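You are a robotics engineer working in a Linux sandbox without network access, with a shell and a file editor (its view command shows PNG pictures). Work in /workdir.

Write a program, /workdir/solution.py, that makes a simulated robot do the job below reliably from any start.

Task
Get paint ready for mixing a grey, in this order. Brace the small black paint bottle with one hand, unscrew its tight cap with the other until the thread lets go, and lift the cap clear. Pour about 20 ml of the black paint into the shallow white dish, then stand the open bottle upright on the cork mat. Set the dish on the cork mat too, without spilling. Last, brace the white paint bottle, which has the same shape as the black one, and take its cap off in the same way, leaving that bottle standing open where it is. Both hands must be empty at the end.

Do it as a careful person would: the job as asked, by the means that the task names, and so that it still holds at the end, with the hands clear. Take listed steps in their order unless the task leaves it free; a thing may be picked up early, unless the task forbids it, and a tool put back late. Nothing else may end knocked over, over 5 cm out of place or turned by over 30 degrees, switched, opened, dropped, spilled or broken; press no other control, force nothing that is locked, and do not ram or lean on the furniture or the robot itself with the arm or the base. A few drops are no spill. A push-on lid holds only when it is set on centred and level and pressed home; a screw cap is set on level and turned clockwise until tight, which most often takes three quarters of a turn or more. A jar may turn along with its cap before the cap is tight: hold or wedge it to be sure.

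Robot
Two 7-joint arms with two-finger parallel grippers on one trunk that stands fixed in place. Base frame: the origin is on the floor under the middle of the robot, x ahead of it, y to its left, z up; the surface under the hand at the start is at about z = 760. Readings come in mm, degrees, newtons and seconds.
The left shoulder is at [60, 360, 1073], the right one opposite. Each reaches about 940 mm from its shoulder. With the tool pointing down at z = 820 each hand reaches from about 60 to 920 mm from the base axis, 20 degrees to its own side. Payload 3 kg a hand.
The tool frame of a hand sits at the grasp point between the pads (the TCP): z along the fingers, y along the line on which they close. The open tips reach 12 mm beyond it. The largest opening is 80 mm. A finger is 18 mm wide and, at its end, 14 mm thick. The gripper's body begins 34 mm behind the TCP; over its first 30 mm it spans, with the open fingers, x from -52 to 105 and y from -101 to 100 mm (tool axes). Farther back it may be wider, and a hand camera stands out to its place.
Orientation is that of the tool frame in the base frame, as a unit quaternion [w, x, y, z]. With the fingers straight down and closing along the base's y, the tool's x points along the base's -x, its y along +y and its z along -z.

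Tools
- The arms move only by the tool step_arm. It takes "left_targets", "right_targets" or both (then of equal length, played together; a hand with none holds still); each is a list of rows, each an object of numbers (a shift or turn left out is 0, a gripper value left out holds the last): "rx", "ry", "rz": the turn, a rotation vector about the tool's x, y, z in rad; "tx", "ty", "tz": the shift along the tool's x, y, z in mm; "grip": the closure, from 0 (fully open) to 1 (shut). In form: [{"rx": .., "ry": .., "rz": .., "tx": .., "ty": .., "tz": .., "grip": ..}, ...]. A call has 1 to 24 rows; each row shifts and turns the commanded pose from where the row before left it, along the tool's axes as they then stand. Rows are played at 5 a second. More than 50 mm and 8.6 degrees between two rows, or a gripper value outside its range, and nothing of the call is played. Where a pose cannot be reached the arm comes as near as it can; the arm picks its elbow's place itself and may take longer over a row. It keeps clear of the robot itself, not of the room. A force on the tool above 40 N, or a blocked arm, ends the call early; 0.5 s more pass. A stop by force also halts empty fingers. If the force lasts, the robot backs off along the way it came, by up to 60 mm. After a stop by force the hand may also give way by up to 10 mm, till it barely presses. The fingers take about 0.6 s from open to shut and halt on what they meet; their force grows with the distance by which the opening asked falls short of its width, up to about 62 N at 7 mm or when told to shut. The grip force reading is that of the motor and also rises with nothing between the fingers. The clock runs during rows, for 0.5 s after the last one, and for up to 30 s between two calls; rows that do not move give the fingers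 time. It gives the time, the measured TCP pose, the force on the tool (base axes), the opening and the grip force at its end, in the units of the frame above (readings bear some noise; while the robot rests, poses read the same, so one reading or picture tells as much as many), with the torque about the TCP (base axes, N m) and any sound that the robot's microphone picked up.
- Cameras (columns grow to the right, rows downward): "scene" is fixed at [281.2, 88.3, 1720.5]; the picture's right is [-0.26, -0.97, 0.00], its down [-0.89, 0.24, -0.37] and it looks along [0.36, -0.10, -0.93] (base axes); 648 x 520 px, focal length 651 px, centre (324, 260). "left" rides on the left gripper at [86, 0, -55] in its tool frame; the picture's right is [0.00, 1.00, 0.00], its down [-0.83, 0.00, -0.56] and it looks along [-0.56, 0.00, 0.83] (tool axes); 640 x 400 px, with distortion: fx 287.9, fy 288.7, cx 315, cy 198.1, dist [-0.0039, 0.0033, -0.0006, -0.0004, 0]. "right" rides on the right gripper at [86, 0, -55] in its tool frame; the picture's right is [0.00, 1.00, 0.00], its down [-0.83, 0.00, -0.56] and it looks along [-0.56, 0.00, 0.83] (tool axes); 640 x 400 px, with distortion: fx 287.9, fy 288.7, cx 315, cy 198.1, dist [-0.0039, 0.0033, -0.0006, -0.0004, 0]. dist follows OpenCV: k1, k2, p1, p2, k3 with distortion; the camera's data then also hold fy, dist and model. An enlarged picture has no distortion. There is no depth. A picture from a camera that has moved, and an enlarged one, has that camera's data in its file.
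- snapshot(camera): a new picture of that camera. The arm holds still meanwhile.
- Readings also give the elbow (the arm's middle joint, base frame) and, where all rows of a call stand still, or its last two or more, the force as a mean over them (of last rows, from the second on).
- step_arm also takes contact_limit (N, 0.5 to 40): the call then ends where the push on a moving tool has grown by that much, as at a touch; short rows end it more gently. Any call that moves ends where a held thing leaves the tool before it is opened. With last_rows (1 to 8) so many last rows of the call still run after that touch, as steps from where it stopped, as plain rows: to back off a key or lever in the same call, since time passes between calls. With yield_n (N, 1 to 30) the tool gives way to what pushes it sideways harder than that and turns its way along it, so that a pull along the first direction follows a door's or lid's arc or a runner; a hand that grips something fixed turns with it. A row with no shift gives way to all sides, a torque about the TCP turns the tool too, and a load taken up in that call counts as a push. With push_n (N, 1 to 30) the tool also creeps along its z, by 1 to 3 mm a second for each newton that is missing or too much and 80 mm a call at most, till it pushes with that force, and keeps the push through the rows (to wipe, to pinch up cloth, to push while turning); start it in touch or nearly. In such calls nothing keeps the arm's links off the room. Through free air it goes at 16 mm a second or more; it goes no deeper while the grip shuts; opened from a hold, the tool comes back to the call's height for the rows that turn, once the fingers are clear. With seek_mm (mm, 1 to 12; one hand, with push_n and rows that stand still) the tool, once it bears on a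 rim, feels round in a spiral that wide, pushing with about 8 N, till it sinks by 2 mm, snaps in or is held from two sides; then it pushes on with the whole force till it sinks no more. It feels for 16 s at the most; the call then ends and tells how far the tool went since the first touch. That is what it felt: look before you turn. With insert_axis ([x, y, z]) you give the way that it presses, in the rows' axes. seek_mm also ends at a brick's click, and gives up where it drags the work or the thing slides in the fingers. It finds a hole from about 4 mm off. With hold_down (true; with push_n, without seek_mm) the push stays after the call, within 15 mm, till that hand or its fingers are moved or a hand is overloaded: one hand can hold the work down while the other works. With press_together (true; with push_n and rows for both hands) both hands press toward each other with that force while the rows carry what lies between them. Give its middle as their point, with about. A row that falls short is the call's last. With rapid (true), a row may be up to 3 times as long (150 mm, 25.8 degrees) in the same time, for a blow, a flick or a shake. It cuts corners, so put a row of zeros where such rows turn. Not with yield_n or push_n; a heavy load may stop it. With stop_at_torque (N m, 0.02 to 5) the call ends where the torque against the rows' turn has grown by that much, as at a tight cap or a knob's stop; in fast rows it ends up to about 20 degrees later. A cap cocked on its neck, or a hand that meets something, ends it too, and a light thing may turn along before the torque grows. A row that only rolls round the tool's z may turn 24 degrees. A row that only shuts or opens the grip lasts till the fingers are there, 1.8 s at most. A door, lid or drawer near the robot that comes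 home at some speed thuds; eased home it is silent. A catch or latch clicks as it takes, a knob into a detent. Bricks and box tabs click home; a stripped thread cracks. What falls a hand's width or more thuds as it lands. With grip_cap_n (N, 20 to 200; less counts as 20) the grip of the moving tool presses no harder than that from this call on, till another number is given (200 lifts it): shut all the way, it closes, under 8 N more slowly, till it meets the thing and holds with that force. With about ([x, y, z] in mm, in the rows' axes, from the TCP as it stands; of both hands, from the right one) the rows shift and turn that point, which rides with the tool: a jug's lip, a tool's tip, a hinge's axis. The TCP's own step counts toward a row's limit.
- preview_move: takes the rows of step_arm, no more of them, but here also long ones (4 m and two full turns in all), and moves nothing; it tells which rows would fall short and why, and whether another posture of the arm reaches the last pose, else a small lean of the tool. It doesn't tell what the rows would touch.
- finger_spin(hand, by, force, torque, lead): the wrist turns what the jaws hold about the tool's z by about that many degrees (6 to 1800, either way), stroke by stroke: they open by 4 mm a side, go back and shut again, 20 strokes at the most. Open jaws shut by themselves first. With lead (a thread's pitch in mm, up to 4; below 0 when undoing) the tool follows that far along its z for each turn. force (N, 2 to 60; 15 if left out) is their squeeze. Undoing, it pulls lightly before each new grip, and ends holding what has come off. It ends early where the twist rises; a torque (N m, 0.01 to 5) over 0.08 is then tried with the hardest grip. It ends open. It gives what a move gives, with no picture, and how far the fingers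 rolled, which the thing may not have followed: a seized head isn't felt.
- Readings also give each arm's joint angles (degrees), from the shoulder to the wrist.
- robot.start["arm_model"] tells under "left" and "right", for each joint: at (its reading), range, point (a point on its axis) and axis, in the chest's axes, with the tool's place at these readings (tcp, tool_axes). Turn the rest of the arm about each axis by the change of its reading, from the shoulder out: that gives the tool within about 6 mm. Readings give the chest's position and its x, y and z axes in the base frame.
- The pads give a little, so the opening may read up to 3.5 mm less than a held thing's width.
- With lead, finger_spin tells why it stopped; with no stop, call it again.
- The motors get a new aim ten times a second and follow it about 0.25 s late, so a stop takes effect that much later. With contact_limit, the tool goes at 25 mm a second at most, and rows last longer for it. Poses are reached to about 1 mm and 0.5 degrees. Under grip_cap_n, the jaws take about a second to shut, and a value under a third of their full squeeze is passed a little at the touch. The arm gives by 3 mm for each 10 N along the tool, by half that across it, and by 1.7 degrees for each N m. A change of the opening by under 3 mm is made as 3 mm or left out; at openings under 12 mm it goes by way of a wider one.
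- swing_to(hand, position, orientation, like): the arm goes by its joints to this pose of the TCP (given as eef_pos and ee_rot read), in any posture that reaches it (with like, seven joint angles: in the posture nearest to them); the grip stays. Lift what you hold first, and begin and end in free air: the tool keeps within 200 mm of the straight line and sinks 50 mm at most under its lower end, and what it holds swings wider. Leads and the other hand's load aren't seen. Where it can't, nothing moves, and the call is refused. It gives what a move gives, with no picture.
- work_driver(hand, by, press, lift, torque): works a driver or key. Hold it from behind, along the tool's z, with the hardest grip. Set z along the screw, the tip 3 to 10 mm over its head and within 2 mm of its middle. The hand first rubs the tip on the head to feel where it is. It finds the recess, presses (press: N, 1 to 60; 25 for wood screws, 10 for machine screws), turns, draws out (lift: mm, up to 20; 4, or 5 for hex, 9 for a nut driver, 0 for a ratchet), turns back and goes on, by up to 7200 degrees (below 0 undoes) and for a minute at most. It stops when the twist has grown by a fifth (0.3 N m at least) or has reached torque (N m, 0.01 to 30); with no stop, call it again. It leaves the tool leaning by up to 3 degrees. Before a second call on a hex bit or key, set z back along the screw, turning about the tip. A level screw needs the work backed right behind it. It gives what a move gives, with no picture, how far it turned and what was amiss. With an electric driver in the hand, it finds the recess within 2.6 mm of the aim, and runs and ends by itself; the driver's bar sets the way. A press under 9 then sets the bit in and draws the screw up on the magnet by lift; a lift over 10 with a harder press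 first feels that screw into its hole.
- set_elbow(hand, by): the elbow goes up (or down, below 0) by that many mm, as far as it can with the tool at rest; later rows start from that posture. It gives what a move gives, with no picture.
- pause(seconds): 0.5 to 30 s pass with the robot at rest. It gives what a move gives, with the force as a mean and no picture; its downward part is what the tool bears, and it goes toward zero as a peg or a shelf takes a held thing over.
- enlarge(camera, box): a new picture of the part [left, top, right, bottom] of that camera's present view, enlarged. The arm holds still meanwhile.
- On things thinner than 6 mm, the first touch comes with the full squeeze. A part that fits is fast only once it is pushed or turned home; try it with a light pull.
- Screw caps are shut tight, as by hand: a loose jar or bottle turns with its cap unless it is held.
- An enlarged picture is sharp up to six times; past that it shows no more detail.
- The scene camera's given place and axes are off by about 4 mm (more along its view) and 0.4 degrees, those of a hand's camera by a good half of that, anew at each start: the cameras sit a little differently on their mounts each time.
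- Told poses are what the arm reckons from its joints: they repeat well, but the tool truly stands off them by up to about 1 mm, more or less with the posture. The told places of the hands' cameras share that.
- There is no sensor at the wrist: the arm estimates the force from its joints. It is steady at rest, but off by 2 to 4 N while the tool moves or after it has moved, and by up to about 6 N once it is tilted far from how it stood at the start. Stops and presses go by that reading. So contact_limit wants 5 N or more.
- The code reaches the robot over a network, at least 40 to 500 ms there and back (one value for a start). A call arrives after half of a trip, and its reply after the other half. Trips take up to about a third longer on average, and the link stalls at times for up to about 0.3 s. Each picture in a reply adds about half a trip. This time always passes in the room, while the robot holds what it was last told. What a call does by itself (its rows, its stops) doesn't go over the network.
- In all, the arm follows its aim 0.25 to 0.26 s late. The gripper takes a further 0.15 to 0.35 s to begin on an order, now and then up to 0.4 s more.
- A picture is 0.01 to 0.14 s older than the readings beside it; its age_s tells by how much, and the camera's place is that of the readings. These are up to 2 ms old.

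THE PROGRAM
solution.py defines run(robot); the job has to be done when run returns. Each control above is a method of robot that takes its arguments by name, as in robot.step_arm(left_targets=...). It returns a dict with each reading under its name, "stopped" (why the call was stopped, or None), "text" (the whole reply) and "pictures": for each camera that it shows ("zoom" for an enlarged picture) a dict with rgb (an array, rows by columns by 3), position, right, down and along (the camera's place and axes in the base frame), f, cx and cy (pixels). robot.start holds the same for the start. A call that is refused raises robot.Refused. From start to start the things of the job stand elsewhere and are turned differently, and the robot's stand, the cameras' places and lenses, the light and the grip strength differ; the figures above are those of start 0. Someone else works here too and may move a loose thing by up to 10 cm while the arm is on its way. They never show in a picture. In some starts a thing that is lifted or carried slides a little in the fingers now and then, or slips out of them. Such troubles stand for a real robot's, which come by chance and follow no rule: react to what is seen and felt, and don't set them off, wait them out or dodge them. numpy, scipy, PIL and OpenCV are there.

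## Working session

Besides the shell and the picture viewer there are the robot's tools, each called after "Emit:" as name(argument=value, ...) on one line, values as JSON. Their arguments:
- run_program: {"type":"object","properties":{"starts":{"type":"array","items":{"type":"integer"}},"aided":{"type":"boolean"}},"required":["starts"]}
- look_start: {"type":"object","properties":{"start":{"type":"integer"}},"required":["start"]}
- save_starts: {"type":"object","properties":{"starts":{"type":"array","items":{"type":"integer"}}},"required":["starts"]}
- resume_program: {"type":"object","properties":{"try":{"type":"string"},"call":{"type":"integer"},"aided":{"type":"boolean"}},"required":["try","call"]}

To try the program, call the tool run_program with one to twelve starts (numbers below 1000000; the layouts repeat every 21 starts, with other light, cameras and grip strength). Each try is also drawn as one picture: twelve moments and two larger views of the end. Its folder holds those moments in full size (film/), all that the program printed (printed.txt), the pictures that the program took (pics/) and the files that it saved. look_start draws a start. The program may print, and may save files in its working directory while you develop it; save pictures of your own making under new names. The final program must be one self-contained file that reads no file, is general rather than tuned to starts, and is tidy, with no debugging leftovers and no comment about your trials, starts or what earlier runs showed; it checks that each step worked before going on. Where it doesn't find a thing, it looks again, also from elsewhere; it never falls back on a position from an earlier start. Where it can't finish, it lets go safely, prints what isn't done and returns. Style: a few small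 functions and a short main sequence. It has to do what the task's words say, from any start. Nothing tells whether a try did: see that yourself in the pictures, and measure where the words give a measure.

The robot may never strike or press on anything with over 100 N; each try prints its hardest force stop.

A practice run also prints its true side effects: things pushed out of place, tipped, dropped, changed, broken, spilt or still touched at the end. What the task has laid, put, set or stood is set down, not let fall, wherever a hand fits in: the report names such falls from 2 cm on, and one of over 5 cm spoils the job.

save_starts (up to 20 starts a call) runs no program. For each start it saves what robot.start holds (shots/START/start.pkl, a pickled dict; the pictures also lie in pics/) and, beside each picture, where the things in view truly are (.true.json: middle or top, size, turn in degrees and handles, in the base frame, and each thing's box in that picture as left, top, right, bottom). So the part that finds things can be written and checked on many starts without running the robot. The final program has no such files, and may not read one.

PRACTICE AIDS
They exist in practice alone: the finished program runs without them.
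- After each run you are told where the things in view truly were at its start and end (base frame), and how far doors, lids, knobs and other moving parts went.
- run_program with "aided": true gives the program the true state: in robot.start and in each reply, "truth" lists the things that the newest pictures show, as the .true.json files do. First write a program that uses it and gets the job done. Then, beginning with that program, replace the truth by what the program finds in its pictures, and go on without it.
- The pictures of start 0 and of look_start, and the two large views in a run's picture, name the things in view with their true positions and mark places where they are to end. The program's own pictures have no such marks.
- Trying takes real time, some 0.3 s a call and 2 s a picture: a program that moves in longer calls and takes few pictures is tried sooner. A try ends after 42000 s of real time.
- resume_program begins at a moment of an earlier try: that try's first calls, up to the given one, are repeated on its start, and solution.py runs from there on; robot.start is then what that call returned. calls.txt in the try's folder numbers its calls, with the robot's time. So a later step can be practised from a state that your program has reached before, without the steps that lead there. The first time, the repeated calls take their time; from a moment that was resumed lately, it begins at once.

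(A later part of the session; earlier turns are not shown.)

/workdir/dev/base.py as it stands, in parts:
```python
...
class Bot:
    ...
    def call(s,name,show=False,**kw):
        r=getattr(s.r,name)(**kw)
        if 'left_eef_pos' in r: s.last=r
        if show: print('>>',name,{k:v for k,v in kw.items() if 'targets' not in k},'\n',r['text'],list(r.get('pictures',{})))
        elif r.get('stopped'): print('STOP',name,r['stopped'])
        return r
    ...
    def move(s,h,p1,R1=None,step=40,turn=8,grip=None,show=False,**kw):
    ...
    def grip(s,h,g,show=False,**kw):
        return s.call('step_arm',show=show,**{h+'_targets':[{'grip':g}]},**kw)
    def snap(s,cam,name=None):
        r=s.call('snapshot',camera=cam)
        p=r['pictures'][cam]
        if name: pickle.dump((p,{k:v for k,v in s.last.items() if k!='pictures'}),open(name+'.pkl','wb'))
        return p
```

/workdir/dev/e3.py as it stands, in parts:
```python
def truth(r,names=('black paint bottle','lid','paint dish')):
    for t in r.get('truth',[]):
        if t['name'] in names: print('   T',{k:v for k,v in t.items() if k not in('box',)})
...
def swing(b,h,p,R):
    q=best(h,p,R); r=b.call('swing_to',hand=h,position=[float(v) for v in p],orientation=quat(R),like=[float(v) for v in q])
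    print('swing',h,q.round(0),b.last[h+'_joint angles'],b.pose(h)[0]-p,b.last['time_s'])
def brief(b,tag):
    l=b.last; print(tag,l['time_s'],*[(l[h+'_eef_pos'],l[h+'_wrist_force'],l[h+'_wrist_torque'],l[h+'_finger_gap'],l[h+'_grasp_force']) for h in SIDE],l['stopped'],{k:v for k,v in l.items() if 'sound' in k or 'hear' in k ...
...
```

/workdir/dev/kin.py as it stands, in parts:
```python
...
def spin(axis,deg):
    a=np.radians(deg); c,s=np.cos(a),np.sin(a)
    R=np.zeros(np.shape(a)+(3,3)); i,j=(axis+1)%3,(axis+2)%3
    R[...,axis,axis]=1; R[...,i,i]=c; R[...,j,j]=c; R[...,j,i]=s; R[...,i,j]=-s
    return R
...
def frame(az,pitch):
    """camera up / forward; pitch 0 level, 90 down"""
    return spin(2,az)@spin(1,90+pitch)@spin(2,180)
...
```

Emit:
run_program(starts=[16], aided=true)

```text
start 16: the program ran to its end; ended at 89 s after 48 calls; force stops 0; side effects: paint black is still touched; picture: runs/005_start16/film.png
truly, at the start (base frame, mm): black paint bottle middle [457.0, 144.0, 808.0], turned -137.0 degrees; paint dish middle [547.0, 2.0, 773.0], turned 156.0 degrees; cork piercing mat top [695.0, -135.0, 768.0], turned 90.0 degrees; white paint bottle middle [590.0, -327.0, 808.0], turned 99.0 degrees; lid middle [590.0, -327.0, 852.0], turned 99.0 degrees; lid middle [457.0, 144.0, 852.0], turned -137.0 degrees; punch lever middle [693.0, 30.0, 826.0], turned to -0.0 degrees (shut 0.0, open 24.0); blank tag middle [735.0, -450.0, 761.0], turned 90.0 degrees; water spray trigger middle [700.0, -689.0, 940.0], turned to -0.0 degrees (shut 0.0, open 20.0); black lacing cord middle [660.0, 196.0, 761.0]; lid middle [821.0, -236.0, 818.0], turned -120.0 degrees; awl middle [718.0, 158.0, 767.0], turned -93.0 degrees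; binder clip handle middle [758.0, -536.0, 775.0], turned to -0.0 degrees (shut 0.0, open 32.0); mask cut-out middle [695.0, 295.0, 761.0], turned -180.0 degrees; sponge middle [700.0, -600.0, 776.0]; binder clip middle [760.0, -540.0, 768.0], turned 120.0 degrees
truly, at the end (base frame, mm): black paint bottle middle [458.0, 144.0, 808.0], turned -137.0 degrees; paint dish middle [547.0, 2.0, 773.0], turned 156.0 degrees; cork piercing mat top [695.0, -135.0, 768.0], turned 90.0 degrees; white paint bottle middle [590.0, -327.0, 808.0], turned 99.0 degrees; lid middle [458.0, 144.0, 855.0], turned 43.0 degrees; black lacing cord middle [660.0, 196.0, 761.0]; punch lever middle [693.0, 30.0, 826.0], turned to -0.0 degrees (shut 0.0, open 24.0); awl middle [718.0, 158.0, 767.0], turned -93.0 degrees; lever punch middle [702.0, 30.0, 782.0], turned 90.0 degrees; mask cut-out middle [695.0, 295.0, 761.0], turned -180.0 degrees; cork piercing mat middle [695.0, -135.0, 764.0], turned 90.0 degrees; long eyelash yarn middle [843.0, 180.0, 761.0]; plastic card middle [836.0, 251.0, 767.0], turned 90.0 degrees; paint palette middle [850.0, 226.0, 765.0], turned 90.0 degrees; rinse jar middle [819.0, 335.0, 813.0], turned 90.0 degrees
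truly, parts that move: punch lever turns from 0 (shut) to 24 (open) degrees: -0 at the start, -0 to -0 on the way, -0 at the end; water spray trigger turns from 0 (shut) to 20 (open) degrees: -0 at the start, -0 to -0 on the way, -0 at the end; binder clip handle turns from 0 (shut) to 32 (open) degrees: -0 at the start, -0 to -0 on the way, -0 at the end; punch pin slides from 0 (shut) to 6 (open) mm: -0 at the start, -0 to -0 on the way, -0 at the end
-0.11, -0.4, -0.42], 33.1, 68.0) ([457.1, 143.1, 857.1], [3.8, 0.9, -0.2], [0.22, -0.02, 0.02], 23.2, 67.9) None {}
["right joints allow a turn about the tool's z of: [70.0, -260.0]", 'chest position: [-0.2, 0.0, 1073.0]', 'chest axes: [[1.0, 0.0, 0.0], [0.0, 1.0, 0.0], [0.0, 0.0, 1.0]]']
   T {'name': 'black paint bottle', 'centre': [457.0, 144.0, 808.0], 'size': [35.0, 35.0, 96.0], 'yaw': -137.0, 'tilt': 0, 'foot_top_z': [760.0, 856.0]}
   T {'name': 'paint dish', 'centre': [547.0, 2.0, 773.0], 'size': [92.0, 90.0, 25.0], 'yaw': 156.0, 'tilt': 0, 'foot_top_z': [760.0, 785.0]}
   T {'name': 'lid', 'centre': [456.0, 144.0, 855.0], 'size': [24.0, 24.0, 16.0], 'yaw': -48.0, 'tilt': 0, 'foot_top_z': [847.0, 863.0]}
open 73.9 ([456.8, 144.1, 812.4], [2.5, 0.1, -1.6], [-0.34, -0.25, -0.44], 33.1, 67.8) ([456.0, 144.3, 856.9], [0.4, 0.3, -0.5], [0.38, -0.08, 0.03], 36.4, 0.1) None {}
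move right [457. 144. 857.] err [ 0.  -0.1 -0.3] 4.9 [103.3, 44.2, -47.9, 116.0, 90.5, 19.9, 118.1] t 77.2
shut 78.6 ([456.7, 144.2, 812.4], [1.9, -0.5, -2.0], [-0.39, -0.19, -0.38], 33.1, 68.0) ([457.1, 143.9, 856.6], [-0.8, 1.1, 1.0], [0.1, -0.24, -0.09], 23.2, 68.0) None {}
   q [95.8, 39.9, -46.3, 115.5, 89.3, 35.4, 86.2]
30 80.8 ([456.7, 144.1, 812.4], [2.4, -0.7, -0.1], [-0.2, -0.16, -0.47], 33.1, 68.5) ([457.2, 143.8, 856.8], [0.4, 0.8, -0.1], [0.22, -0.16, 0.01], 23.2, 67.7) None {}
   q [81.3, 44.4, -43.4, 100.2, 65.8, 69.2, 47.0]
90 83.2 ([456.2, 143.7, 812.4], [0.4, -1.9, -0.9], [-0.19, -0.27, -0.43], 33.1, 67.9) ([457.0, 143.5, 856.8], [0.7, 2.7, -0.9], [-0.07, -0.11, -0.07], 23.2, 67.8) None {}
["right joints allow a turn about the tool's z of: [70.0, -260.0]", 'chest position: [-0.2, 0.0, 1073.0]', 'chest axes: [[1.0, 0.0, 0.0001], [0.0, 1.0, 0.0], [-0.0001, 0.0, 1.0]]']
   T {'name': 'black paint bottle', 'centre': [457.0, 144.0, 808.0], 'size': [35.0, 35.0, 96.0], 'yaw': -137.0, 'tilt': 0, 'foot_top_z': [760.0, 856.0]}
   T {'name': 'paint dish', 'centre': [547.0, 2.0, 773.0], 'size': [92.0, 90.0, 25.0], 'yaw': 156.0, 'tilt': 0, 'foot_top_z': [760.0, 785.0]}
   T {'name': 'lid', 'centre': [457.0, 144.0, 855.0], 'size': [24.0, 24.0, 16.0], 'yaw': 43.0, 'tilt': 0, 'foot_top_z': [847.0, 863.0]}
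open 85.0 ([457.0, 144.0, 812.2], [2.4, -1.4, -1.3], [-0.25, -0.21, -0.33], 33.1, 68.7) ([457.0, 143.8, 856.5], [-1.2, 2.5, -0.7], [-0.09, -0.07, -0.04], 36.4, 0.1) None {}
move right [457. 144. 857.] err [-0.6  0.7  1.7] 4.4 [100.2, 41.7, -43.9, 116.1, 87.9, 16.5, 119.1] t 88.3
```

```bash
cd /workdir; grep -v "'name': 'paint dish\|chest\|black paint" runs/005_start16/printed.txt | cut -c1-230 | head -90
```

```text
swing left [-24.   7.  16. 147.  79.  84.  26.] [-18.0, 7.3, 10.4, 147.1, 79.1, 85.3, 25.9] [ 0.3 -0.1  0. ] 2.7
move left [457. 214. 813.] err [-0.4  0.9  0.1] 0.2 [-20.8, 33.8, 13.1, 138.0, 77.8, 76.6, 10.4] t 4.4
move left [457. 144. 813.] err [-0.2  0.5 -0.8] 0.4 [-15.9, 34.7, 18.4, 137.8, 86.2, 71.9, 9.6] t 6.9
>> step_arm {} 
 time_s: 8.6
left_eef_pos: [456.6, 143.7, 812.0]
left_ee_rot: [-0.465, -0.534, 0.534, -0.462]
left_wrist_force: [1.5, -0.1, -0.1]
left_mean force: [1.46, -0.16, -0.07]
left_wrist_torque: [-0.19, -0.25, -0.32]
left_finger_gap: 33.1
left_grasp_force: 67.8
left_joint angles: [-15.8, 34.7, 18.5, 137.8, 86.3, 71.8, 9.6]
left_elbow: [302.2, 401.0, 1288.1]
right_eef_pos: [562.2, -368.1, 1083.8]
right_ee_rot: [0.0, -0.001, 1.0, 0.0]
right_wrist_force: [-0.2, 0.1, 0.3]
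right_mean force: [-0.19, 0.06, 0.27]
right_wrist_torque: [0.14, -0.27, 0.16]
right_finger_gap: 79.9
right_grasp_force: 0.0
right_joint angles: [-0.8, -8.3, -0.2, 126.2, 0.0, 62.1, -1.0]
right_elbow: [96.1, -361.0, 1397.8]
left joints allow a turn about the tool's z of: [220.0, -100.0]
swing right [ 61.  13. -13. 125.  52.  28.  95.] [60.5, 13.2, -12.3, 125.1, 52.6, 28.1, 95.0] [-0.2 -0.1  0.2] 12.4
move right [457.  131.5 878.7] err [-0.1  0.3 -0.4] 0.4 [58.3, 25.3, -6.9, 119.1, 62.8, 22.9, 86.4] t 14.6
move right [457. 144. 857.] err [-0.1 -0.3  0.1] 0.2 [59.1, 29.2, -6.9, 116.2, 66.4, 22.7, 83.8] t 16.8
   T {'name': 'lid', 'centre': [458.0, 144.0, 852.0], 'size': [24.0, 24.0, 16.0], 'yaw': -137.0, 'tilt': 0, 'foot_top_z': [844.0, 860.0]}
move right [457. 144. 857.] err [-0.3 -0.4  0. ] 5.6 [96.4, 39.6, -40.0, 116.2, 85.1, 15.0, 118.4] t 19.5
shut 20.9 ([456.5, 144.0, 812.0], [1.0, -1.3, -1.1], [-0.26, -0.2, -0.3], 33.1, 68.1) ([456.7, 143.5, 857.0], [-0.9, -0.6, 1.1], [0.0, 0.02, 0.09], 22.5, 68.1) None {}
   q [88.4, 35.7, -37.5, 115.7, 84.5, 30.0, 86.2]
30 23.0 ([456.1, 144.1, 812.1], [-3.0, 0.1, -0.5], [-0.28, -0.36, -0.14], 33.1, 67.9) ([456.9, 143.4, 857.4], [1.5, 0.1, 0.9], [-0.08, -0.16, 0.04], 22.5, 67.5) None {}
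   q [74.3, 40.5, -34.3, 100.6, 59.4, 64.7, 48.8]
90 25.4 ([455.9, 143.4, 812.1], [-2.7, -0.1, -1.2], [-0.3, -0.39, -0.29], 33.1, 68.0) ([457.8, 143.2, 858.0], [3.8, 1.2, 0.5], [0.15, 0.09, 0.24], 22.5, 67.5) None {}
   T {'name': 'lid', 'centre': [457.0, 144.0, 853.0], 'size': [24.0, 24.0, 16.0], 'yaw': -47.0, 'tilt': 0, 'foot_top_z': [845.0, 861.0]}
open 27.8 ([456.7, 144.1, 812.2], [0.8, -1.0, -2.6], [-0.39, -0.21, -0.25], 33.1, 67.8) ([457.8, 143.3, 857.8], [0.4, 0.6, -1.1], [-0.01, 0.11, 0.13], 35.5, 0.0) None {}
move right [457. 144. 857.] err [-1.1  0.9 -0.4] 4.9 [100.8, 42.3, -44.8, 116.1, 88.0, 17.7, 119.1] t 31.1
shut 32.5 ([456.2, 144.4, 812.2], [-0.7, 0.3, -1.1], [-0.25, -0.19, -0.25], 33.1, 67.7) ([456.6, 144.1, 856.6], [0.0, -1.9, 0.7], [0.23, -0.31, -0.28], 22.5, 68.4) None {}
   q [93.1, 38.0, -42.8, 115.7, 88.0, 32.6, 85.8]
30 34.6 ([456.2, 144.3, 812.1], [-0.7, 1.0, -1.2], [-0.31, -0.31, -0.37], 33.1, 67.5) ([456.7, 143.6, 857.0], [2.1, 0.4, 0.5], [0.01, -0.17, -0.04], 22.5, 68.2) None {}
   q [78.9, 42.9, -40.3, 100.4, 63.8, 67.5, 47.7]
90 37.0 ([455.7, 144.0, 812.1], [-3.1, 0.9, -0.8], [-0.27, -0.39, -0.32], 33.1, 67.7) ([457.5, 143.9, 857.7], [3.5, 0.0, 2.5], [0.01, -0.3, 0.24], 22.5, 68.3) None {}
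   T {'name': 'lid', 'centre': [456.0, 144.0, 854.0], 'size': [24.0, 24.0, 16.0], 'yaw': 41.0, 'tilt': 0, 'foot_top_z': [846.0, 862.0]}
open 39.8 ([456.9, 144.1, 812.3], [2.1, -0.5, -0.2], [-0.2, -0.25, -0.37], 33.1, 67.8) ([457.7, 143.4, 857.6], [-0.8, 0.5, -0.2], [0.19, -0.25, 0.29], 36.5, 0.0) None {}
move right [457. 144. 857.] err [-2.   1.3 -1.7] 4.3 [99.5, 41.7, -43.0, 115.9, 87.9, 16.0, 119.0] t 43.1
shut 44.5 ([456.5, 144.5, 812.2], [-0.8, 1.6, -0.3], [-0.22, -0.35, -0.34], 33.1, 68.0) ([456.7, 144.3, 855.8], [1.3, -1.3, 0.4], [0.08, 0.0, -0.04], 23.2, 67.7) None {}
   q [91.8, 37.4, -41.1, 115.7, 88.3, 31.4, 85.3]
30 46.6 ([456.1, 144.4, 812.2], [-2.6, 2.6, -0.2], [-0.19, -0.42, -0.27], 33.1, 68.0) ([456.6, 144.0, 856.1], [3.2, -0.9, -0.4], [0.06, -0.09, -0.06], 23.2, 68.2) None {}
   q [78.3, 42.5, -39.4, 100.7, 64.1, 66.8, 47.6]
90 49.0 ([455.5, 144.4, 812.0], [-2.8, 1.9, -0.9], [-0.31, -0.45, -0.26], 33.1, 68.1) ([457.2, 144.1, 856.6], [4.0, -1.6, 1.1], [-0.03, -0.07, 0.21], 23.2, 67.7) None {}
   T {'name': 'lid', 'centre': [456.0, 145.0, 855.0], 'size': [24.0, 24.0, 16.0], 'yaw': 132.0, 'tilt': 0, 'foot_top_z': [847.0, 863.0]}
open 51.2 ([456.7, 143.7, 812.4], [0.9, -0.7, -1.2], [-0.27, -0.26, -0.2], 33.1, 67.5) ([457.0, 144.2, 856.9], [0.1, 0.0, -0.8], [0.15, -0.27, 0.0], 36.4, 0.0) None {}
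move right [457. 144. 857.] err [-1.3  0.4 -0.3] 4.1 [105.4, 45.8, -50.0, 116.1, 92.3, 20.5, 118.7] t 54.5
shut 55.9 ([456.2, 144.7, 812.2], [-1.3, 0.7, -1.9], [-0.43, -0.34, -0.3], 33.1, 68.3) ([456.5, 144.3, 857.1], [0.3, -1.3, 0.3], [0.11, -0.27, -0.06], 23.2, 68.0) None {}
   q [98.2, 41.2, -48.5, 115.8, 92.4, 35.5, 85.5]
30 58.0 ([456.1, 144.6, 812.3], [-1.0, 2.4, -0.8], [-0.43, -0.31, -0.36], 33.1, 68.0) ([456.4, 144.3, 857.2], [1.9, -1.0, 1.0], [0.29, -0.21, -0.11], 23.2, 67.8) None {}
   q [82.8, 45.5, -45.7, 100.3, 68.7, 70.8, 46.0]
90 60.4 ([455.5, 144.3, 812.1], [-2.1, 2.5, -1.3], [-0.43, -0.34, -0.43], 33.1, 68.1) ([456.6, 144.3, 857.4], [4.6, -0.6, -0.6], [0.21, -0.04, 0.14], 23.2, 67.8) None {}
   T {'name': 'lid', 'centre': [456.0, 145.0, 855.0], 'size': [24.0, 24.0, 16.0], 'yaw': -139.0, 'tilt': 0, 'foot_top_z': [847.0, 863.0]}
open 62.8 ([456.8, 143.9, 812.2], [2.2, 0.7, -1.9], [-0.38, -0.24, -0.45], 33.1, 67.6) ([456.6, 145.0, 857.6], [-0.5, 0.7, -1.1], [0.23, -0.05, 0.04], 36.4, 0.1) None {}
move right [457. 144. 857.] err [-0.7  0.  -0.3] 4.8 [103.9, 44.5, -48.4, 116.1, 90.5, 19.9, 118.7] t 66.0
shut 67.5 ([456.5, 144.1, 812.2], [-0.6, 1.4, -0.9], [-0.32, -0.36, -0.28], 33.1, 67.6) ([456.5, 143.9, 856.9], [0.6, 0.6, 1.0], [-0.04, -0.18, 0.1], 23.2, 67.6) None {}
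   q [96.6, 40.3, -47.0, 115.7, 90.7, 35.2, 85.5]
30 69.5 ([456.5, 144.4, 812.2], [-0.8, 2.0, -1.6], [-0.41, -0.43, -0.29], 33.1, 68.0) ([456.9, 143.7, 857.2], [0.9, -0.4, -0.6], [-0.06, -0.19, -0.03], 23.2, 67.9) None {}
   q [81.8, 44.7, -44.2, 100.3, 66.6, 69.7, 46.5]
90 72.0 ([455.6, 143.5, 812.5], [-1.9, -0.3, 0.7], [-0.11, -0.4, -0.42], 33.1, 68.0) ([457.1, 143.1, 857.1], [3.8, 0.9, -0.2], [0.22, -0.02, 0.02], 23.2, 67.9) None {}
   T {'name': 'lid', 'centre': [456.0, 144.0, 855.0], 'size': [24.0, 24.0, 16.0], 'yaw': -48.0, 'tilt': 0, 'foot_top_z': [847.0, 863.0]}
open 73.9 ([456.8, 144.1, 812.4], [2.5, 0.1, -1.6], [-0.34, -0.25, -0.44], 33.1, 67.8) ([456.0, 144.3, 856.9], [0.4, 0.3, -0.5], [0.38, -0.08, 0.03], 36.4, 0.1) None {}
move right [457. 144. 857.] err [ 0.  -0.1 -0.3] 4.9 [103.3, 44.2, -47.9, 116.0, 90.5, 19.9, 118.1] t 77.2
shut 78.6 ([456.7, 144.2, 812.4], [1.9, -0.5, -2.0], [-0.39, -0.19, -0.38], 33.1, 68.0) ([457.1, 143.9, 856.6], [-0.8, 1.1, 1.0], [0.1, -0.24, -0.09], 23.2, 68.0) None {}
   q [95.8, 39.9, -46.3, 115.5, 89.3, 35.4, 86.2]
30 80.8 ([456.7, 144.1, 812.4], [2.4, -0.7, -0.1], [-0.2, -0.16, -0.47], 33.1, 68.5) ([457.2, 143.8, 856.8], [0.4, 0.8, -0.1], [0.22, -0.16, 0.01], 23.2, 67.7) None {}
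   q [81.3, 44.4, -43.4, 100.2, 65.8, 69.2, 47.0]
90 83.2 ([456.2, 143.7, 812.4], [0.4, -1.9, -0.9], [-0.19, -0.27, -0.43], 33.1, 67.9) ([457.0, 143.5, 856.8], [0.7, 2.7, -0.9], [-0.07, -0.11, -0.07], 23.2, 67.8) None {}
   T {'name': 'lid', 'centre': [457.0, 144.0, 855.0], 'size': [24.0, 24.0, 16.0], 'yaw': 43.0, 'tilt': 0, 'foot_top_z': [847.0, 863.0]}
open 85.0 ([457.0, 144.0, 812.2], [2.4, -1.4, -1.3], [-0.25, -0.21, -0.33], 33.1, 68.7) ([457.0, 143.8, 856.5], [-1.2, 2.5, -0.7], [-0.09, -0.07, -0.04], 36.4, 0.1) None {}
move right [457. 144. 857.] err [-0.6  0.7  1.7] 4.4 [100.2, 41.7, -43.9, 116.1, 87.9, 16.5, 119.1] t 88.3
```

View /workdir/runs/005_start16/film.png

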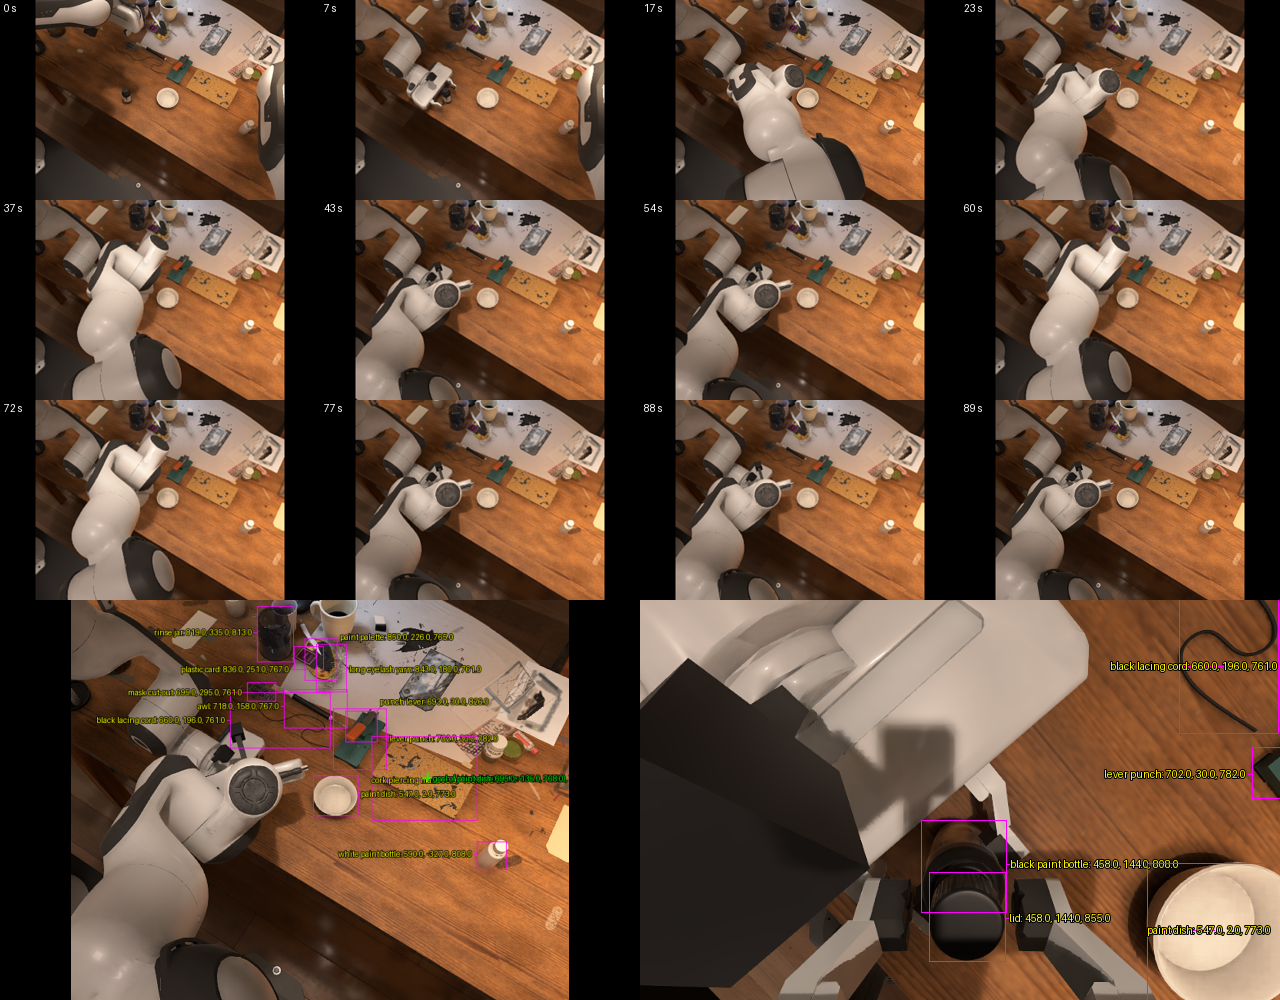

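```bash
cd /workdir; sed -n 18,36p runs/005_start16/calls.txt; cd dev; python3 - <<'E'
s=open('e3.py').read()
head=s[:s.index('def run')]
open('common.py','w').write(head+'''
CAM_P=np.array([86,0,-55.]); CAM_R=np.column_stack([[0,1,0],[-.8285,0,-.56],[-.56,0,.8285]])
def view(target,az,pitch,dist,flip=False):
    along=frame(az,pitch)[:,2]
    R=frame(az,pitch)
    if flip: R=R@spin(2,180)
    R=R@spin(1,34.05)
    return np.array(target)-dist*along-R@CAM_P,R
def proj(p,X):
    d=np.atleast_2d(X)-p['position']; z=d@p['along']
    return np.c_[p['cx']+p['f']*(d@p['right'])/z,p['cy']+p.get('fy',p['f'])*(d@p['down'])/z]
''')
E
cat > e4.py <<'E'
def run(robot):
    b=Bot(robot); brief(b,'start')
    p,R=b.pose('right')
    b.move('right',p+[0,0,6],R,step=2); brief(b,'up6')
    b.move('right',p+[0,0,25],R,step=5); brief(b,'up25')
    truth(b.call('snapshot',camera='right')); b.snap('left','lifted')
    b.move('right',p+[30,-120,40],frame(110,60))
    b.move('right',[420,-120,800],frame(110,60))
    b.move('right',[420,-120,768],frame(110,60),step=3,contact_limit=6); brief(b,'down')
    b.grip('right',.4)
    b.move('right',[420,-140,900],frame(110,60))
    truth(b.call('snapshot',camera='right'))
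    D=np.array([547,2,760.])
    p,R=view(D+[0,0,8],100,40,210)
    swing(b,'right',p,R)
    b.snap('right','dish0')
    p0,R0=b.pose('left')
    b.move('left',p0+[0,0,70],R0,step=15)
    lip=R0.T@(np.array([457,144-8.5,856.])-p0)
    az=-115
    def pose(T,hl):
        R=frame(az,8+T); return D+[0,0,hl]+10*frame(az+180,0)[:,2]-R@lip,R
    b.move('left',*pose(0,165),step=15)
    b.move('left',*pose(30,120),step=15,turn=4)
    for T in range(40,101,5):
        b.move('left',*pose(T,max(45,120-(T-30)*2.2)),step=10,turn=2.5)
        b.call('pause',seconds=1.5); brief(b,'T%d'%T)
        r=b.call('snapshot',camera='right'); truth(r,('black paint bottle','paint dish'))
        pickle.dump((r['pictures']['right'],T),open('R%03d.pkl'%T,'wb'))
        b.snap('left','L%03d'%T)
E
cat base.py kin.py common.py e4.py > ../solution.py
```

```text
18 31.1 s step_arm
19 32.5 s step_arm
20 34.6 s step_arm
21 37.0 s step_arm
22 37.4 s snapshot
23 39.8 s step_arm
24 43.1 s step_arm
25 44.5 s step_arm
26 46.6 s step_arm
27 49.0 s step_arm
28 49.4 s snapshot
29 51.2 s step_arm
30 54.5 s step_arm
31 55.9 s step_arm
32 58.0 s step_arm
33 60.4 s step_arm
34 60.7 s snapshot
35 62.8 s step_arm
36 66.0 s step_arm
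```

Emit:
resume_program(try="005_start16", call=33, aided=true)

```text
start 16: the program ran to its end; ended at 148 s after 67 calls; force stops 0; side effects: paint black tipped; paint black is still touched; paint white/cap is still touched; picture: runs/006_start16/film.png
truly, at the start (base frame, mm): black paint bottle middle [457.0, 144.0, 808.0], turned -137.0 degrees; paint dish middle [547.0, 2.0, 773.0], turned 156.0 degrees; cork piercing mat top [695.0, -135.0, 768.0], turned 90.0 degrees; white paint bottle middle [590.0, -327.0, 808.0], turned 99.0 degrees; lid middle [590.0, -327.0, 852.0], turned 99.0 degrees; lid middle [457.0, 144.0, 852.0], turned -137.0 degrees; punch lever middle [693.0, 30.0, 826.0], turned to -0.0 degrees (shut 0.0, open 24.0); blank tag middle [735.0, -450.0, 761.0], turned 90.0 degrees; water spray trigger middle [700.0, -689.0, 940.0], turned to -0.0 degrees (shut 0.0, open 20.0); black lacing cord middle [660.0, 196.0, 761.0]; lid middle [821.0, -236.0, 818.0], turned -120.0 degrees; awl middle [718.0, 158.0, 767.0], turned -93.0 degrees; binder clip handle middle [758.0, -536.0, 775.0], turned to -0.0 degrees (shut 0.0, open 32.0); mask cut-out middle [695.0, 295.0, 761.0], turned -180.0 degrees; sponge middle [700.0, -600.0, 776.0]; binder clip middle [760.0, -540.0, 768.0], turned 120.0 degrees
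truly, at the end (base frame, mm): black paint bottle middle [571.0, 53.0, 821.0], turned 146.0 degrees; paint dish middle [546.0, -1.0, 773.0], turned 157.0 degrees; punch lever middle [693.0, 30.0, 826.0], turned to -0.0 degrees (shut 0.0, open 24.0); lid middle [418.0, -125.0, 768.0], turned -168.0 degrees; lever punch middle [702.0, 30.0, 782.0], turned 90.0 degrees; cork piercing mat middle [695.0, -135.0, 764.0], turned 90.0 degrees; punch pin middle [743.0, 30.0, 787.0], slid to -0.0 (shut 0.0, open 6.0); black lacing cord middle [660.0, 196.0, 761.0]; awl middle [718.0, 158.0, 767.0], turned -93.0 degrees; mask cut-out middle [695.0, 295.0, 761.0], turned -180.0 degrees; lid middle [821.0, -236.0, 818.0], turned -120.0 degrees; medium jar middle [821.0, -236.0, 790.0], turned -120.0 degrees; long eyelash yarn middle [843.0, 180.0, 761.0]; cord offcut middle [865.0, 156.0, 761.0]; paint palette middle [850.0, 226.0, 765.0], turned 90.0 degrees; plastic card middle [836.0, 251.0, 767.0], turned 90.0 degrees
truly, parts that move: punch lever turns from 0 (shut) to 24 (open) degrees: -0 at the start, -0 to 12.7 on the way, -0 at the end; water spray trigger turns from 0 (shut) to 20 (open) degrees: -0 at the start, -0 to -0 on the way, -0 at the end; binder clip handle turns from 0 (shut) to 32 (open) degrees: -0 at the start, -0 to -0 on the way, -0 at the end; punch pin slides from 0 (shut) to 6 (open) mm: -0 at the start, -0 to 0.6 on the way, -0 at the end
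5.0, 35.0, 96.0], 'yaw': 165.0, 'tilt': 80, 'foot_top_z': [771.0, 837.0]}
   T {'name': 'paint dish', 'centre': [546.0, -1.0, 773.0], 'size': [92.0, 90.0, 25.0], 'yaw': 157.0, 'tilt': 0, 'foot_top_z': [760.0, 785.0]}
move left [569.8  51.3 809.4] err [-0.1 -0.5 -0.4] 0.3 [46.8, 32.8, -14.9, 116.2, 9.1, 32.7, 91.7] t 130.3
T85 132.7 ([569.7, 50.8, 809.0], [-0.3, 1.3, -0.3], [-0.15, -0.14, -0.1], 33.1, 68.4) ([540.5, -116.9, 816.7], [0.1, 1.4, 0.8], [0.19, -0.3, 0.04], 48.2, 0.0) None {}
   T {'name': 'black paint bottle', 'centre': [572.0, 56.0, 808.0], 'size': [35.0, 35.0, 96.0], 'yaw': 161.0, 'tilt': 85, 'foot_top_z': [779.0, 837.0]}
   T {'name': 'paint dish', 'centre': [546.0, -1.0, 773.0], 'size': [92.0, 90.0, 25.0], 'yaw': 157.0, 'tilt': 0, 'foot_top_z': [760.0, 785.0]}
move left [569.6  50.8 813.3] err [ 0.1 -0.4 -0.2] 0.3 [51.1, 33.1, -18.6, 115.7, 4.3, 34.1, 96.6] t 135.1
T90 137.4 ([569.8, 50.5, 813.2], [0.8, -1.4, -1.6], [0.11, 0.04, -0.13], 33.1, 68.3) ([540.5, -116.9, 816.7], [0.1, 1.4, 0.7], [0.19, -0.3, 0.02], 48.2, 0.1) None {}
   T {'name': 'black paint bottle', 'centre': [572.0, 55.0, 813.0], 'size': [35.0, 35.0, 96.0], 'yaw': 156.0, 'tilt': 90, 'foot_top_z': [788.0, 838.0]}
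   T {'name': 'paint dish', 'centre': [546.0, -1.0, 773.0], 'size': [92.0, 90.0, 25.0], 'yaw': 157.0, 'tilt': 0, 'foot_top_z': [760.0, 785.0]}
move left [569.2  50.  817.1] err [ 0.   0.8 -0.1] 0.1 [55.8, 33.8, -22.6, 115.1, -0.7, 35.9, 102.0] t 139.9
T95 142.3 ([569.2, 50.7, 817.1], [0.0, -1.2, -0.4], [0.17, -0.02, -0.03], 33.1, 68.3) ([540.5, -117.0, 816.7], [0.3, 1.4, 0.7], [0.24, -0.31, 0.08], 48.2, 0.2) None {}
   T {'name': 'black paint bottle', 'centre': [572.0, 56.0, 817.0], 'size': [35.0, 35.0, 96.0], 'yaw': 151.0, 'tilt': 95, 'foot_top_z': [788.0, 845.0]}
   T {'name': 'paint dish', 'centre': [546.0, -1.0, 773.0], 'size': [92.0, 90.0, 25.0], 'yaw': 157.0, 'tilt': 0, 'foot_top_z': [760.0, 785.0]}
move left [568.7  48.9 820.7] err [-0.3 -0.4  0.2] 0.4 [60.1, 34.9, -26.0, 114.1, -5.1, 38.3, 107.0] t 144.6
T100 146.9 ([568.3, 48.4, 820.9], [-0.5, 1.5, -0.2], [-0.08, 0.02, -0.08], 33.1, 68.5) ([540.5, -116.9, 816.7], [0.3, 1.4, 0.8], [0.23, -0.31, 0.08], 48.2, 0.1) None {}
   T {'name': 'black paint bottle', 'centre': [571.0, 53.0, 821.0], 'size': [35.0, 35.0, 96.0], 'yaw': 146.0, 'tilt': 100, 'foot_top_z': [788.0, 853.0]}
   T {'name': 'paint dish', 'centre': [546.0, -1.0, 773.0], 'size': [92.0, 90.0, 25.0], 'yaw': 157.0, 'tilt': 0, 'foot_top_z': [760.0, 785.0]}
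```

```bash
cd /workdir; grep -v "'name': 'paint dish" runs/006_start16/printed.txt | cut -c1-210 | head -48; python3 - <<'E'
import pickle,numpy as np,cv2
rows=[]
for Ts in ((60,70,75),(80,85,100)):
  for c in 'RL':
    ims=[]
    for T in Ts:
        p,_=pickle.load(open(f'/workdir/runs/006_start16/{c}{T:03d}.pkl','rb')); ims.append(p['rgb'])
    rows.append(np.hstack(ims))
cv2.imwrite('/workdir/pics/z.png',np.vstack(rows)[:,:,::-1])
E
```

```text
start 60.4 ([455.6, 144.1, 812.0], [-2.1, 2.5, -1.3], [-0.43, -0.34, -0.43], 33.1, 68.0) ([456.7, 144.2, 857.3], [4.6, -0.6, -0.6], [0.21, -0.04, 0.14], 23.2, 67.9) None {}
move right [456.7 144.2 863.3] err [-0.2  0.  -0.6] 0.1 [83.0, 45.0, -45.9, 100.4, 68.1, 71.0, 46.4] t 61.9
up6 61.9 ([455.9, 144.1, 812.2], [-0.2, 2.3, -1.1], [-0.37, -0.33, -0.49], 33.1, 67.9) ([456.5, 144.2, 862.7], [4.4, -1.1, -2.5], [0.22, 0.25, -0.09], 23.2, 67.6) None {}
move right [456.7 144.2 882.3] err [-1.3  0.9  0.5] 0.2 [83.7, 42.7, -46.8, 100.9, 66.5, 71.5, 47.9] t 63.5
up25 63.5 ([456.4, 143.8, 812.4], [2.7, 1.2, -2.5], [-0.41, -0.21, -0.43], 33.1, 67.7) ([455.4, 145.1, 882.8], [0.2, 1.3, -2.3], [0.29, 0.05, -0.1], 23.2, 67.5) None {}
   T {'name': 'black paint bottle', 'centre': [458.0, 144.0, 808.0], 'size': [35.0, 35.0, 96.0], 'yaw': -137.0, 'tilt': 0, 'foot_top_z': [760.0, 856.0]}
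   T {'name': 'lid', 'centre': [455.0, 145.0, 880.0], 'size': [24.0, 24.0, 16.0], 'yaw': -139.0, 'tilt': 0, 'foot_top_z': [872.0, 889.0]}
move right [486.7  24.2 897.3] err [ 0.2 -0.1  0.6] 0.2 [91.0, 31.8, -58.5, 122.4, 73.0, 58.7, 56.6] t 66.2
move right [ 420 -120  800] err [ 0.  -0.3 -0.3] 0.3 [86.1, 30.8, -56.4, 142.9, 85.1, 54.2, 30.4] t 68.0
STOP step_arm stopped in row 10 (right hand): the force on the tool changed by as much as was asked; the commanded pose now lies on the row's line, as far along as the tool got
move right [ 420 -120  768] err [0.2 0.5 7.4] 0.2 [82.7, 34.9, -52.3, 141.1, 88.6, 55.2, 27.5] t 71.0
down 71.0 ([456.4, 143.8, 812.4], [1.7, 0.9, -1.7], [-0.25, -0.25, -0.32], 33.1, 67.7) ([420.2, -119.5, 775.4], [-2.1, -1.1, 5.0], [0.16, 0.03, 0.04], 23.2, 68.0) stopped in row 10 (right hand): the force on th
move right [ 420 -140  900] err [0.  0.8 0.2] 0.1 [101.0, -8.1, -77.2, 151.4, 40.3, 35.3, 59.4] t 74.3
   T {'name': 'black paint bottle', 'centre': [458.0, 144.0, 808.0], 'size': [35.0, 35.0, 96.0], 'yaw': -137.0, 'tilt': 0, 'foot_top_z': [760.0, 856.0]}
   T {'name': 'lid', 'centre': [418.0, -125.0, 768.0], 'size': [24.0, 24.0, 16.0], 'yaw': -168.0, 'tilt': 0, 'foot_top_z': [760.0, 776.0]}
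   T {'name': 'lid', 'centre': [590.0, -327.0, 852.0], 'size': [24.0, 24.0, 16.0], 'yaw': 99.0, 'tilt': 0, 'foot_top_z': [844.0, 860.0]}
STOP swing_to stopped (right hand): the arm was blocked (hand on something outside); the commanded pose is now the measured one
swing right [  5.  46.   0. 111.  83.  86.  23.] [20.2, 37.1, -11.8, 117.1, 76.7, 78.3, 28.6] [-26.38350852  -4.66789142   4.95262685] 78.1
move left [456.8 144.1 882.3] err [-0.6  0.1 -0.4] 0.0 [-17.1, 21.5, 20.5, 143.6, 87.3, 74.3, 16.6] t 80.4
move left [554.6  18.6 881.2] err [0.8 0.3 0.2] 0.3 [-4.1, 43.8, 22.2, 105.6, 66.5, 78.1, 35.9] t 83.5
move left [563.3  37.5 846.2] err [-0.7  0.   0.6] 0.3 [6.6, 34.6, 15.5, 111.3, 54.7, 56.3, 44.6] t 85.9
move left [565.6  42.4 829.8] err [1.1 0.2 0.1] 0.2 [11.2, 33.9, 12.8, 112.4, 49.4, 48.9, 48.9] t 87.6
T40 89.9 ([566.6, 42.6, 829.9], [-0.1, 1.7, -2.6], [-0.22, -0.08, -0.06], 33.1, 67.7) ([540.6, -116.7, 817.0], [-0.1, 1.4, 0.3], [0.21, -0.32, 0.04], 48.2, 0.1) None {}
   T {'name': 'black paint bottle', 'centre': [569.0, 46.0, 827.0], 'size': [35.0, 35.0, 96.0], 'yaw': -168.0, 'tilt': 40, 'foot_top_z': [774.0, 879.0]}
move left [566.6  44.5 821.9] err [-0.3  0.5 -0.4] 0.4 [14.0, 33.5, 11.1, 113.2, 45.9, 45.3, 51.9] t 92.4
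T45 94.8 ([566.1, 44.8, 821.5], [2.0, -1.4, -0.9], [0.05, -0.05, -0.04], 33.1, 67.7) ([540.7, -116.8, 816.9], [-0.2, 1.4, 0.4], [0.2, -0.32, 0.05], 48.2, 0.1) None {}
   T {'name': 'black paint bottle', 'centre': [568.0, 48.0, 818.0], 'size': [35.0, 35.0, 96.0], 'yaw': -171.0, 'tilt': 45, 'foot_top_z': [767.0, 870.0]}
move left [567.5  46.3 814.2] err [ 0.1 -0.1  0.4] 0.2 [16.9, 33.4, 9.4, 113.7, 42.6, 41.9, 55.1] t 97.0
T50 99.4 ([567.6, 46.0, 814.5], [1.3, 0.6, 0.4], [0.0, -0.05, -0.02], 33.1, 68.1) ([540.6, -116.8, 816.9], [-0.2, 1.4, 0.3], [0.23, -0.34, 0.05], 48.2, 0.1) None {}
   T {'name': 'black paint bottle', 'centre': [570.0, 50.0, 812.0], 'size': [35.0, 35.0, 96.0], 'yaw': -173.0, 'tilt': 50, 'foot_top_z': [762.0, 862.0]}
move left [568.2  47.9 806.7] err [ 0.1  0.6 -0.1] 0.2 [20.0, 33.5, 7.3, 114.4, 39.0, 38.6, 58.7] t 101.8
T55 104.2 ([568.5, 48.3, 806.9], [-0.3, 1.7, 2.1], [0.03, -0.32, -0.04], 33.1, 68.5) ([540.6, -116.8, 816.9], [-0.2, 1.4, 0.3], [0.22, -0.33, 0.02], 48.2, 0.0) None {}
   T {'name': 'black paint bottle', 'centre': [571.0, 52.0, 804.0], 'size': [35.0, 35.0, 96.0], 'yaw': -176.0, 'tilt': 55, 'foot_top_z': [756.0, 852.0]}
move left [568.8  49.2 799.3] err [-0.4 -0.6  0.5] 0.4 [24.0, 33.6, 4.5, 115.0, 34.7, 35.4, 63.8] t 106.7
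T60 109.0 ([568.5, 48.7, 799.8], [-0.5, 0.3, 2.6], [0.12, -0.28, 0.02], 33.1, 67.9) ([540.5, -116.9, 816.9], [-0.1, 1.4, 0.5], [0.21, -0.32, 0.03], 48.2, 0.0) None {}
   T {'name': 'black paint bottle', 'centre': [571.0, 53.0, 797.0], 'size': [35.0, 35.0, 96.0], 'yaw': -179.0, 'tilt': 60, 'foot_top_z': [752.0, 843.0]}
move left [569.3  50.3 794. ] err [1.6 1.2 2.7] 0.3 [27.5, 33.6, 1.5, 115.3, 30.3, 33.6, 68.1] t 111.3
T65 113.6 ([570.8, 51.4, 796.6], [1.9, 2.4, 6.8], [0.28, -0.13, -0.07], 33.1, 68.1) ([540.4, -116.9, 816.8], [-0.2, 1.4, 0.4], [0.21, -0.34, 0.04], 48.2, 0.0) None {}
   T {'name': 'black paint bottle', 'centre': [573.0, 56.0, 795.0], 'size': [35.0, 35.0, 96.0], 'yaw': 178.0, 'tilt': 65, 'foot_top_z': [752.0, 837.0]}
move left [569.6  51.  797.8] err [-0.6 -0.4 -1.2] 0.3 [31.9, 33.4, -1.9, 115.9, 25.5, 32.2, 73.3] t 116.0
T70 118.4 ([569.0, 50.7, 796.4], [2.4, 1.7, 2.9], [-0.02, 0.04, -0.14], 33.1, 68.0) ([540.5, -116.9, 816.8], [0.0, 1.4, 0.5], [0.22, -0.32, 0.02], 48.2, 0.0) None {}
   T {'name': 'black paint bottle', 'centre': [571.0, 55.0, 794.0], 'size': [35.0, 35.0, 96.0], 'yaw': 174.0, 'tilt': 70, 'foot_top_z': [754.0, 834.0]}
move left [569.8  51.4 801.7] err [-1.2 -0.9 -1.7] 0.4 [37.0, 33.0, -6.3, 116.0, 19.7, 32.3, 79.7] t 120.9
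T75 123.2 ([568.6, 50.5, 800.2], [-0.7, -2.1, -0.6], [0.08, -0.15, -0.16], 33.1, 67.8) ([540.5, -116.9, 816.8], [0.0, 1.4, 0.5], [0.2, -0.31, 0.03], 48.2, 0.0) None {}
   T {'name': 'black paint bottle', 'centre': [571.0, 55.0, 798.0], 'size': [35.0, 35.0, 96.0], 'yaw': 169.0, 'tilt': 75, 'foot_top_z': [762.0, 835.0]}
move left [569.9  51.5 805.5] err [ 0.4  0.2 -0.2] 0.2 [41.7, 32.6, -10.5, 116.4, 14.6, 31.9, 85.4] t 125.5
T80 127.8 ([570.3, 51.7, 805.3], [0.6, -1.1, -1.3], [0.1, 0.05, -0.08], 33.1, 67.5) ([540.5, -116.9, 816.8], [0.0, 1.3, 0.6], [0.19, -0.32, 0.02], 48.2, 0.1) None {}
   T {'name': 'black paint bottle', 'centre': [573.0, 56.0, 804.0], 'size': [35.0, 35.0, 96.0], 'yaw': 165.0, 'tilt': 80, 'foot_top_z': [771.0, 837.0]}
```

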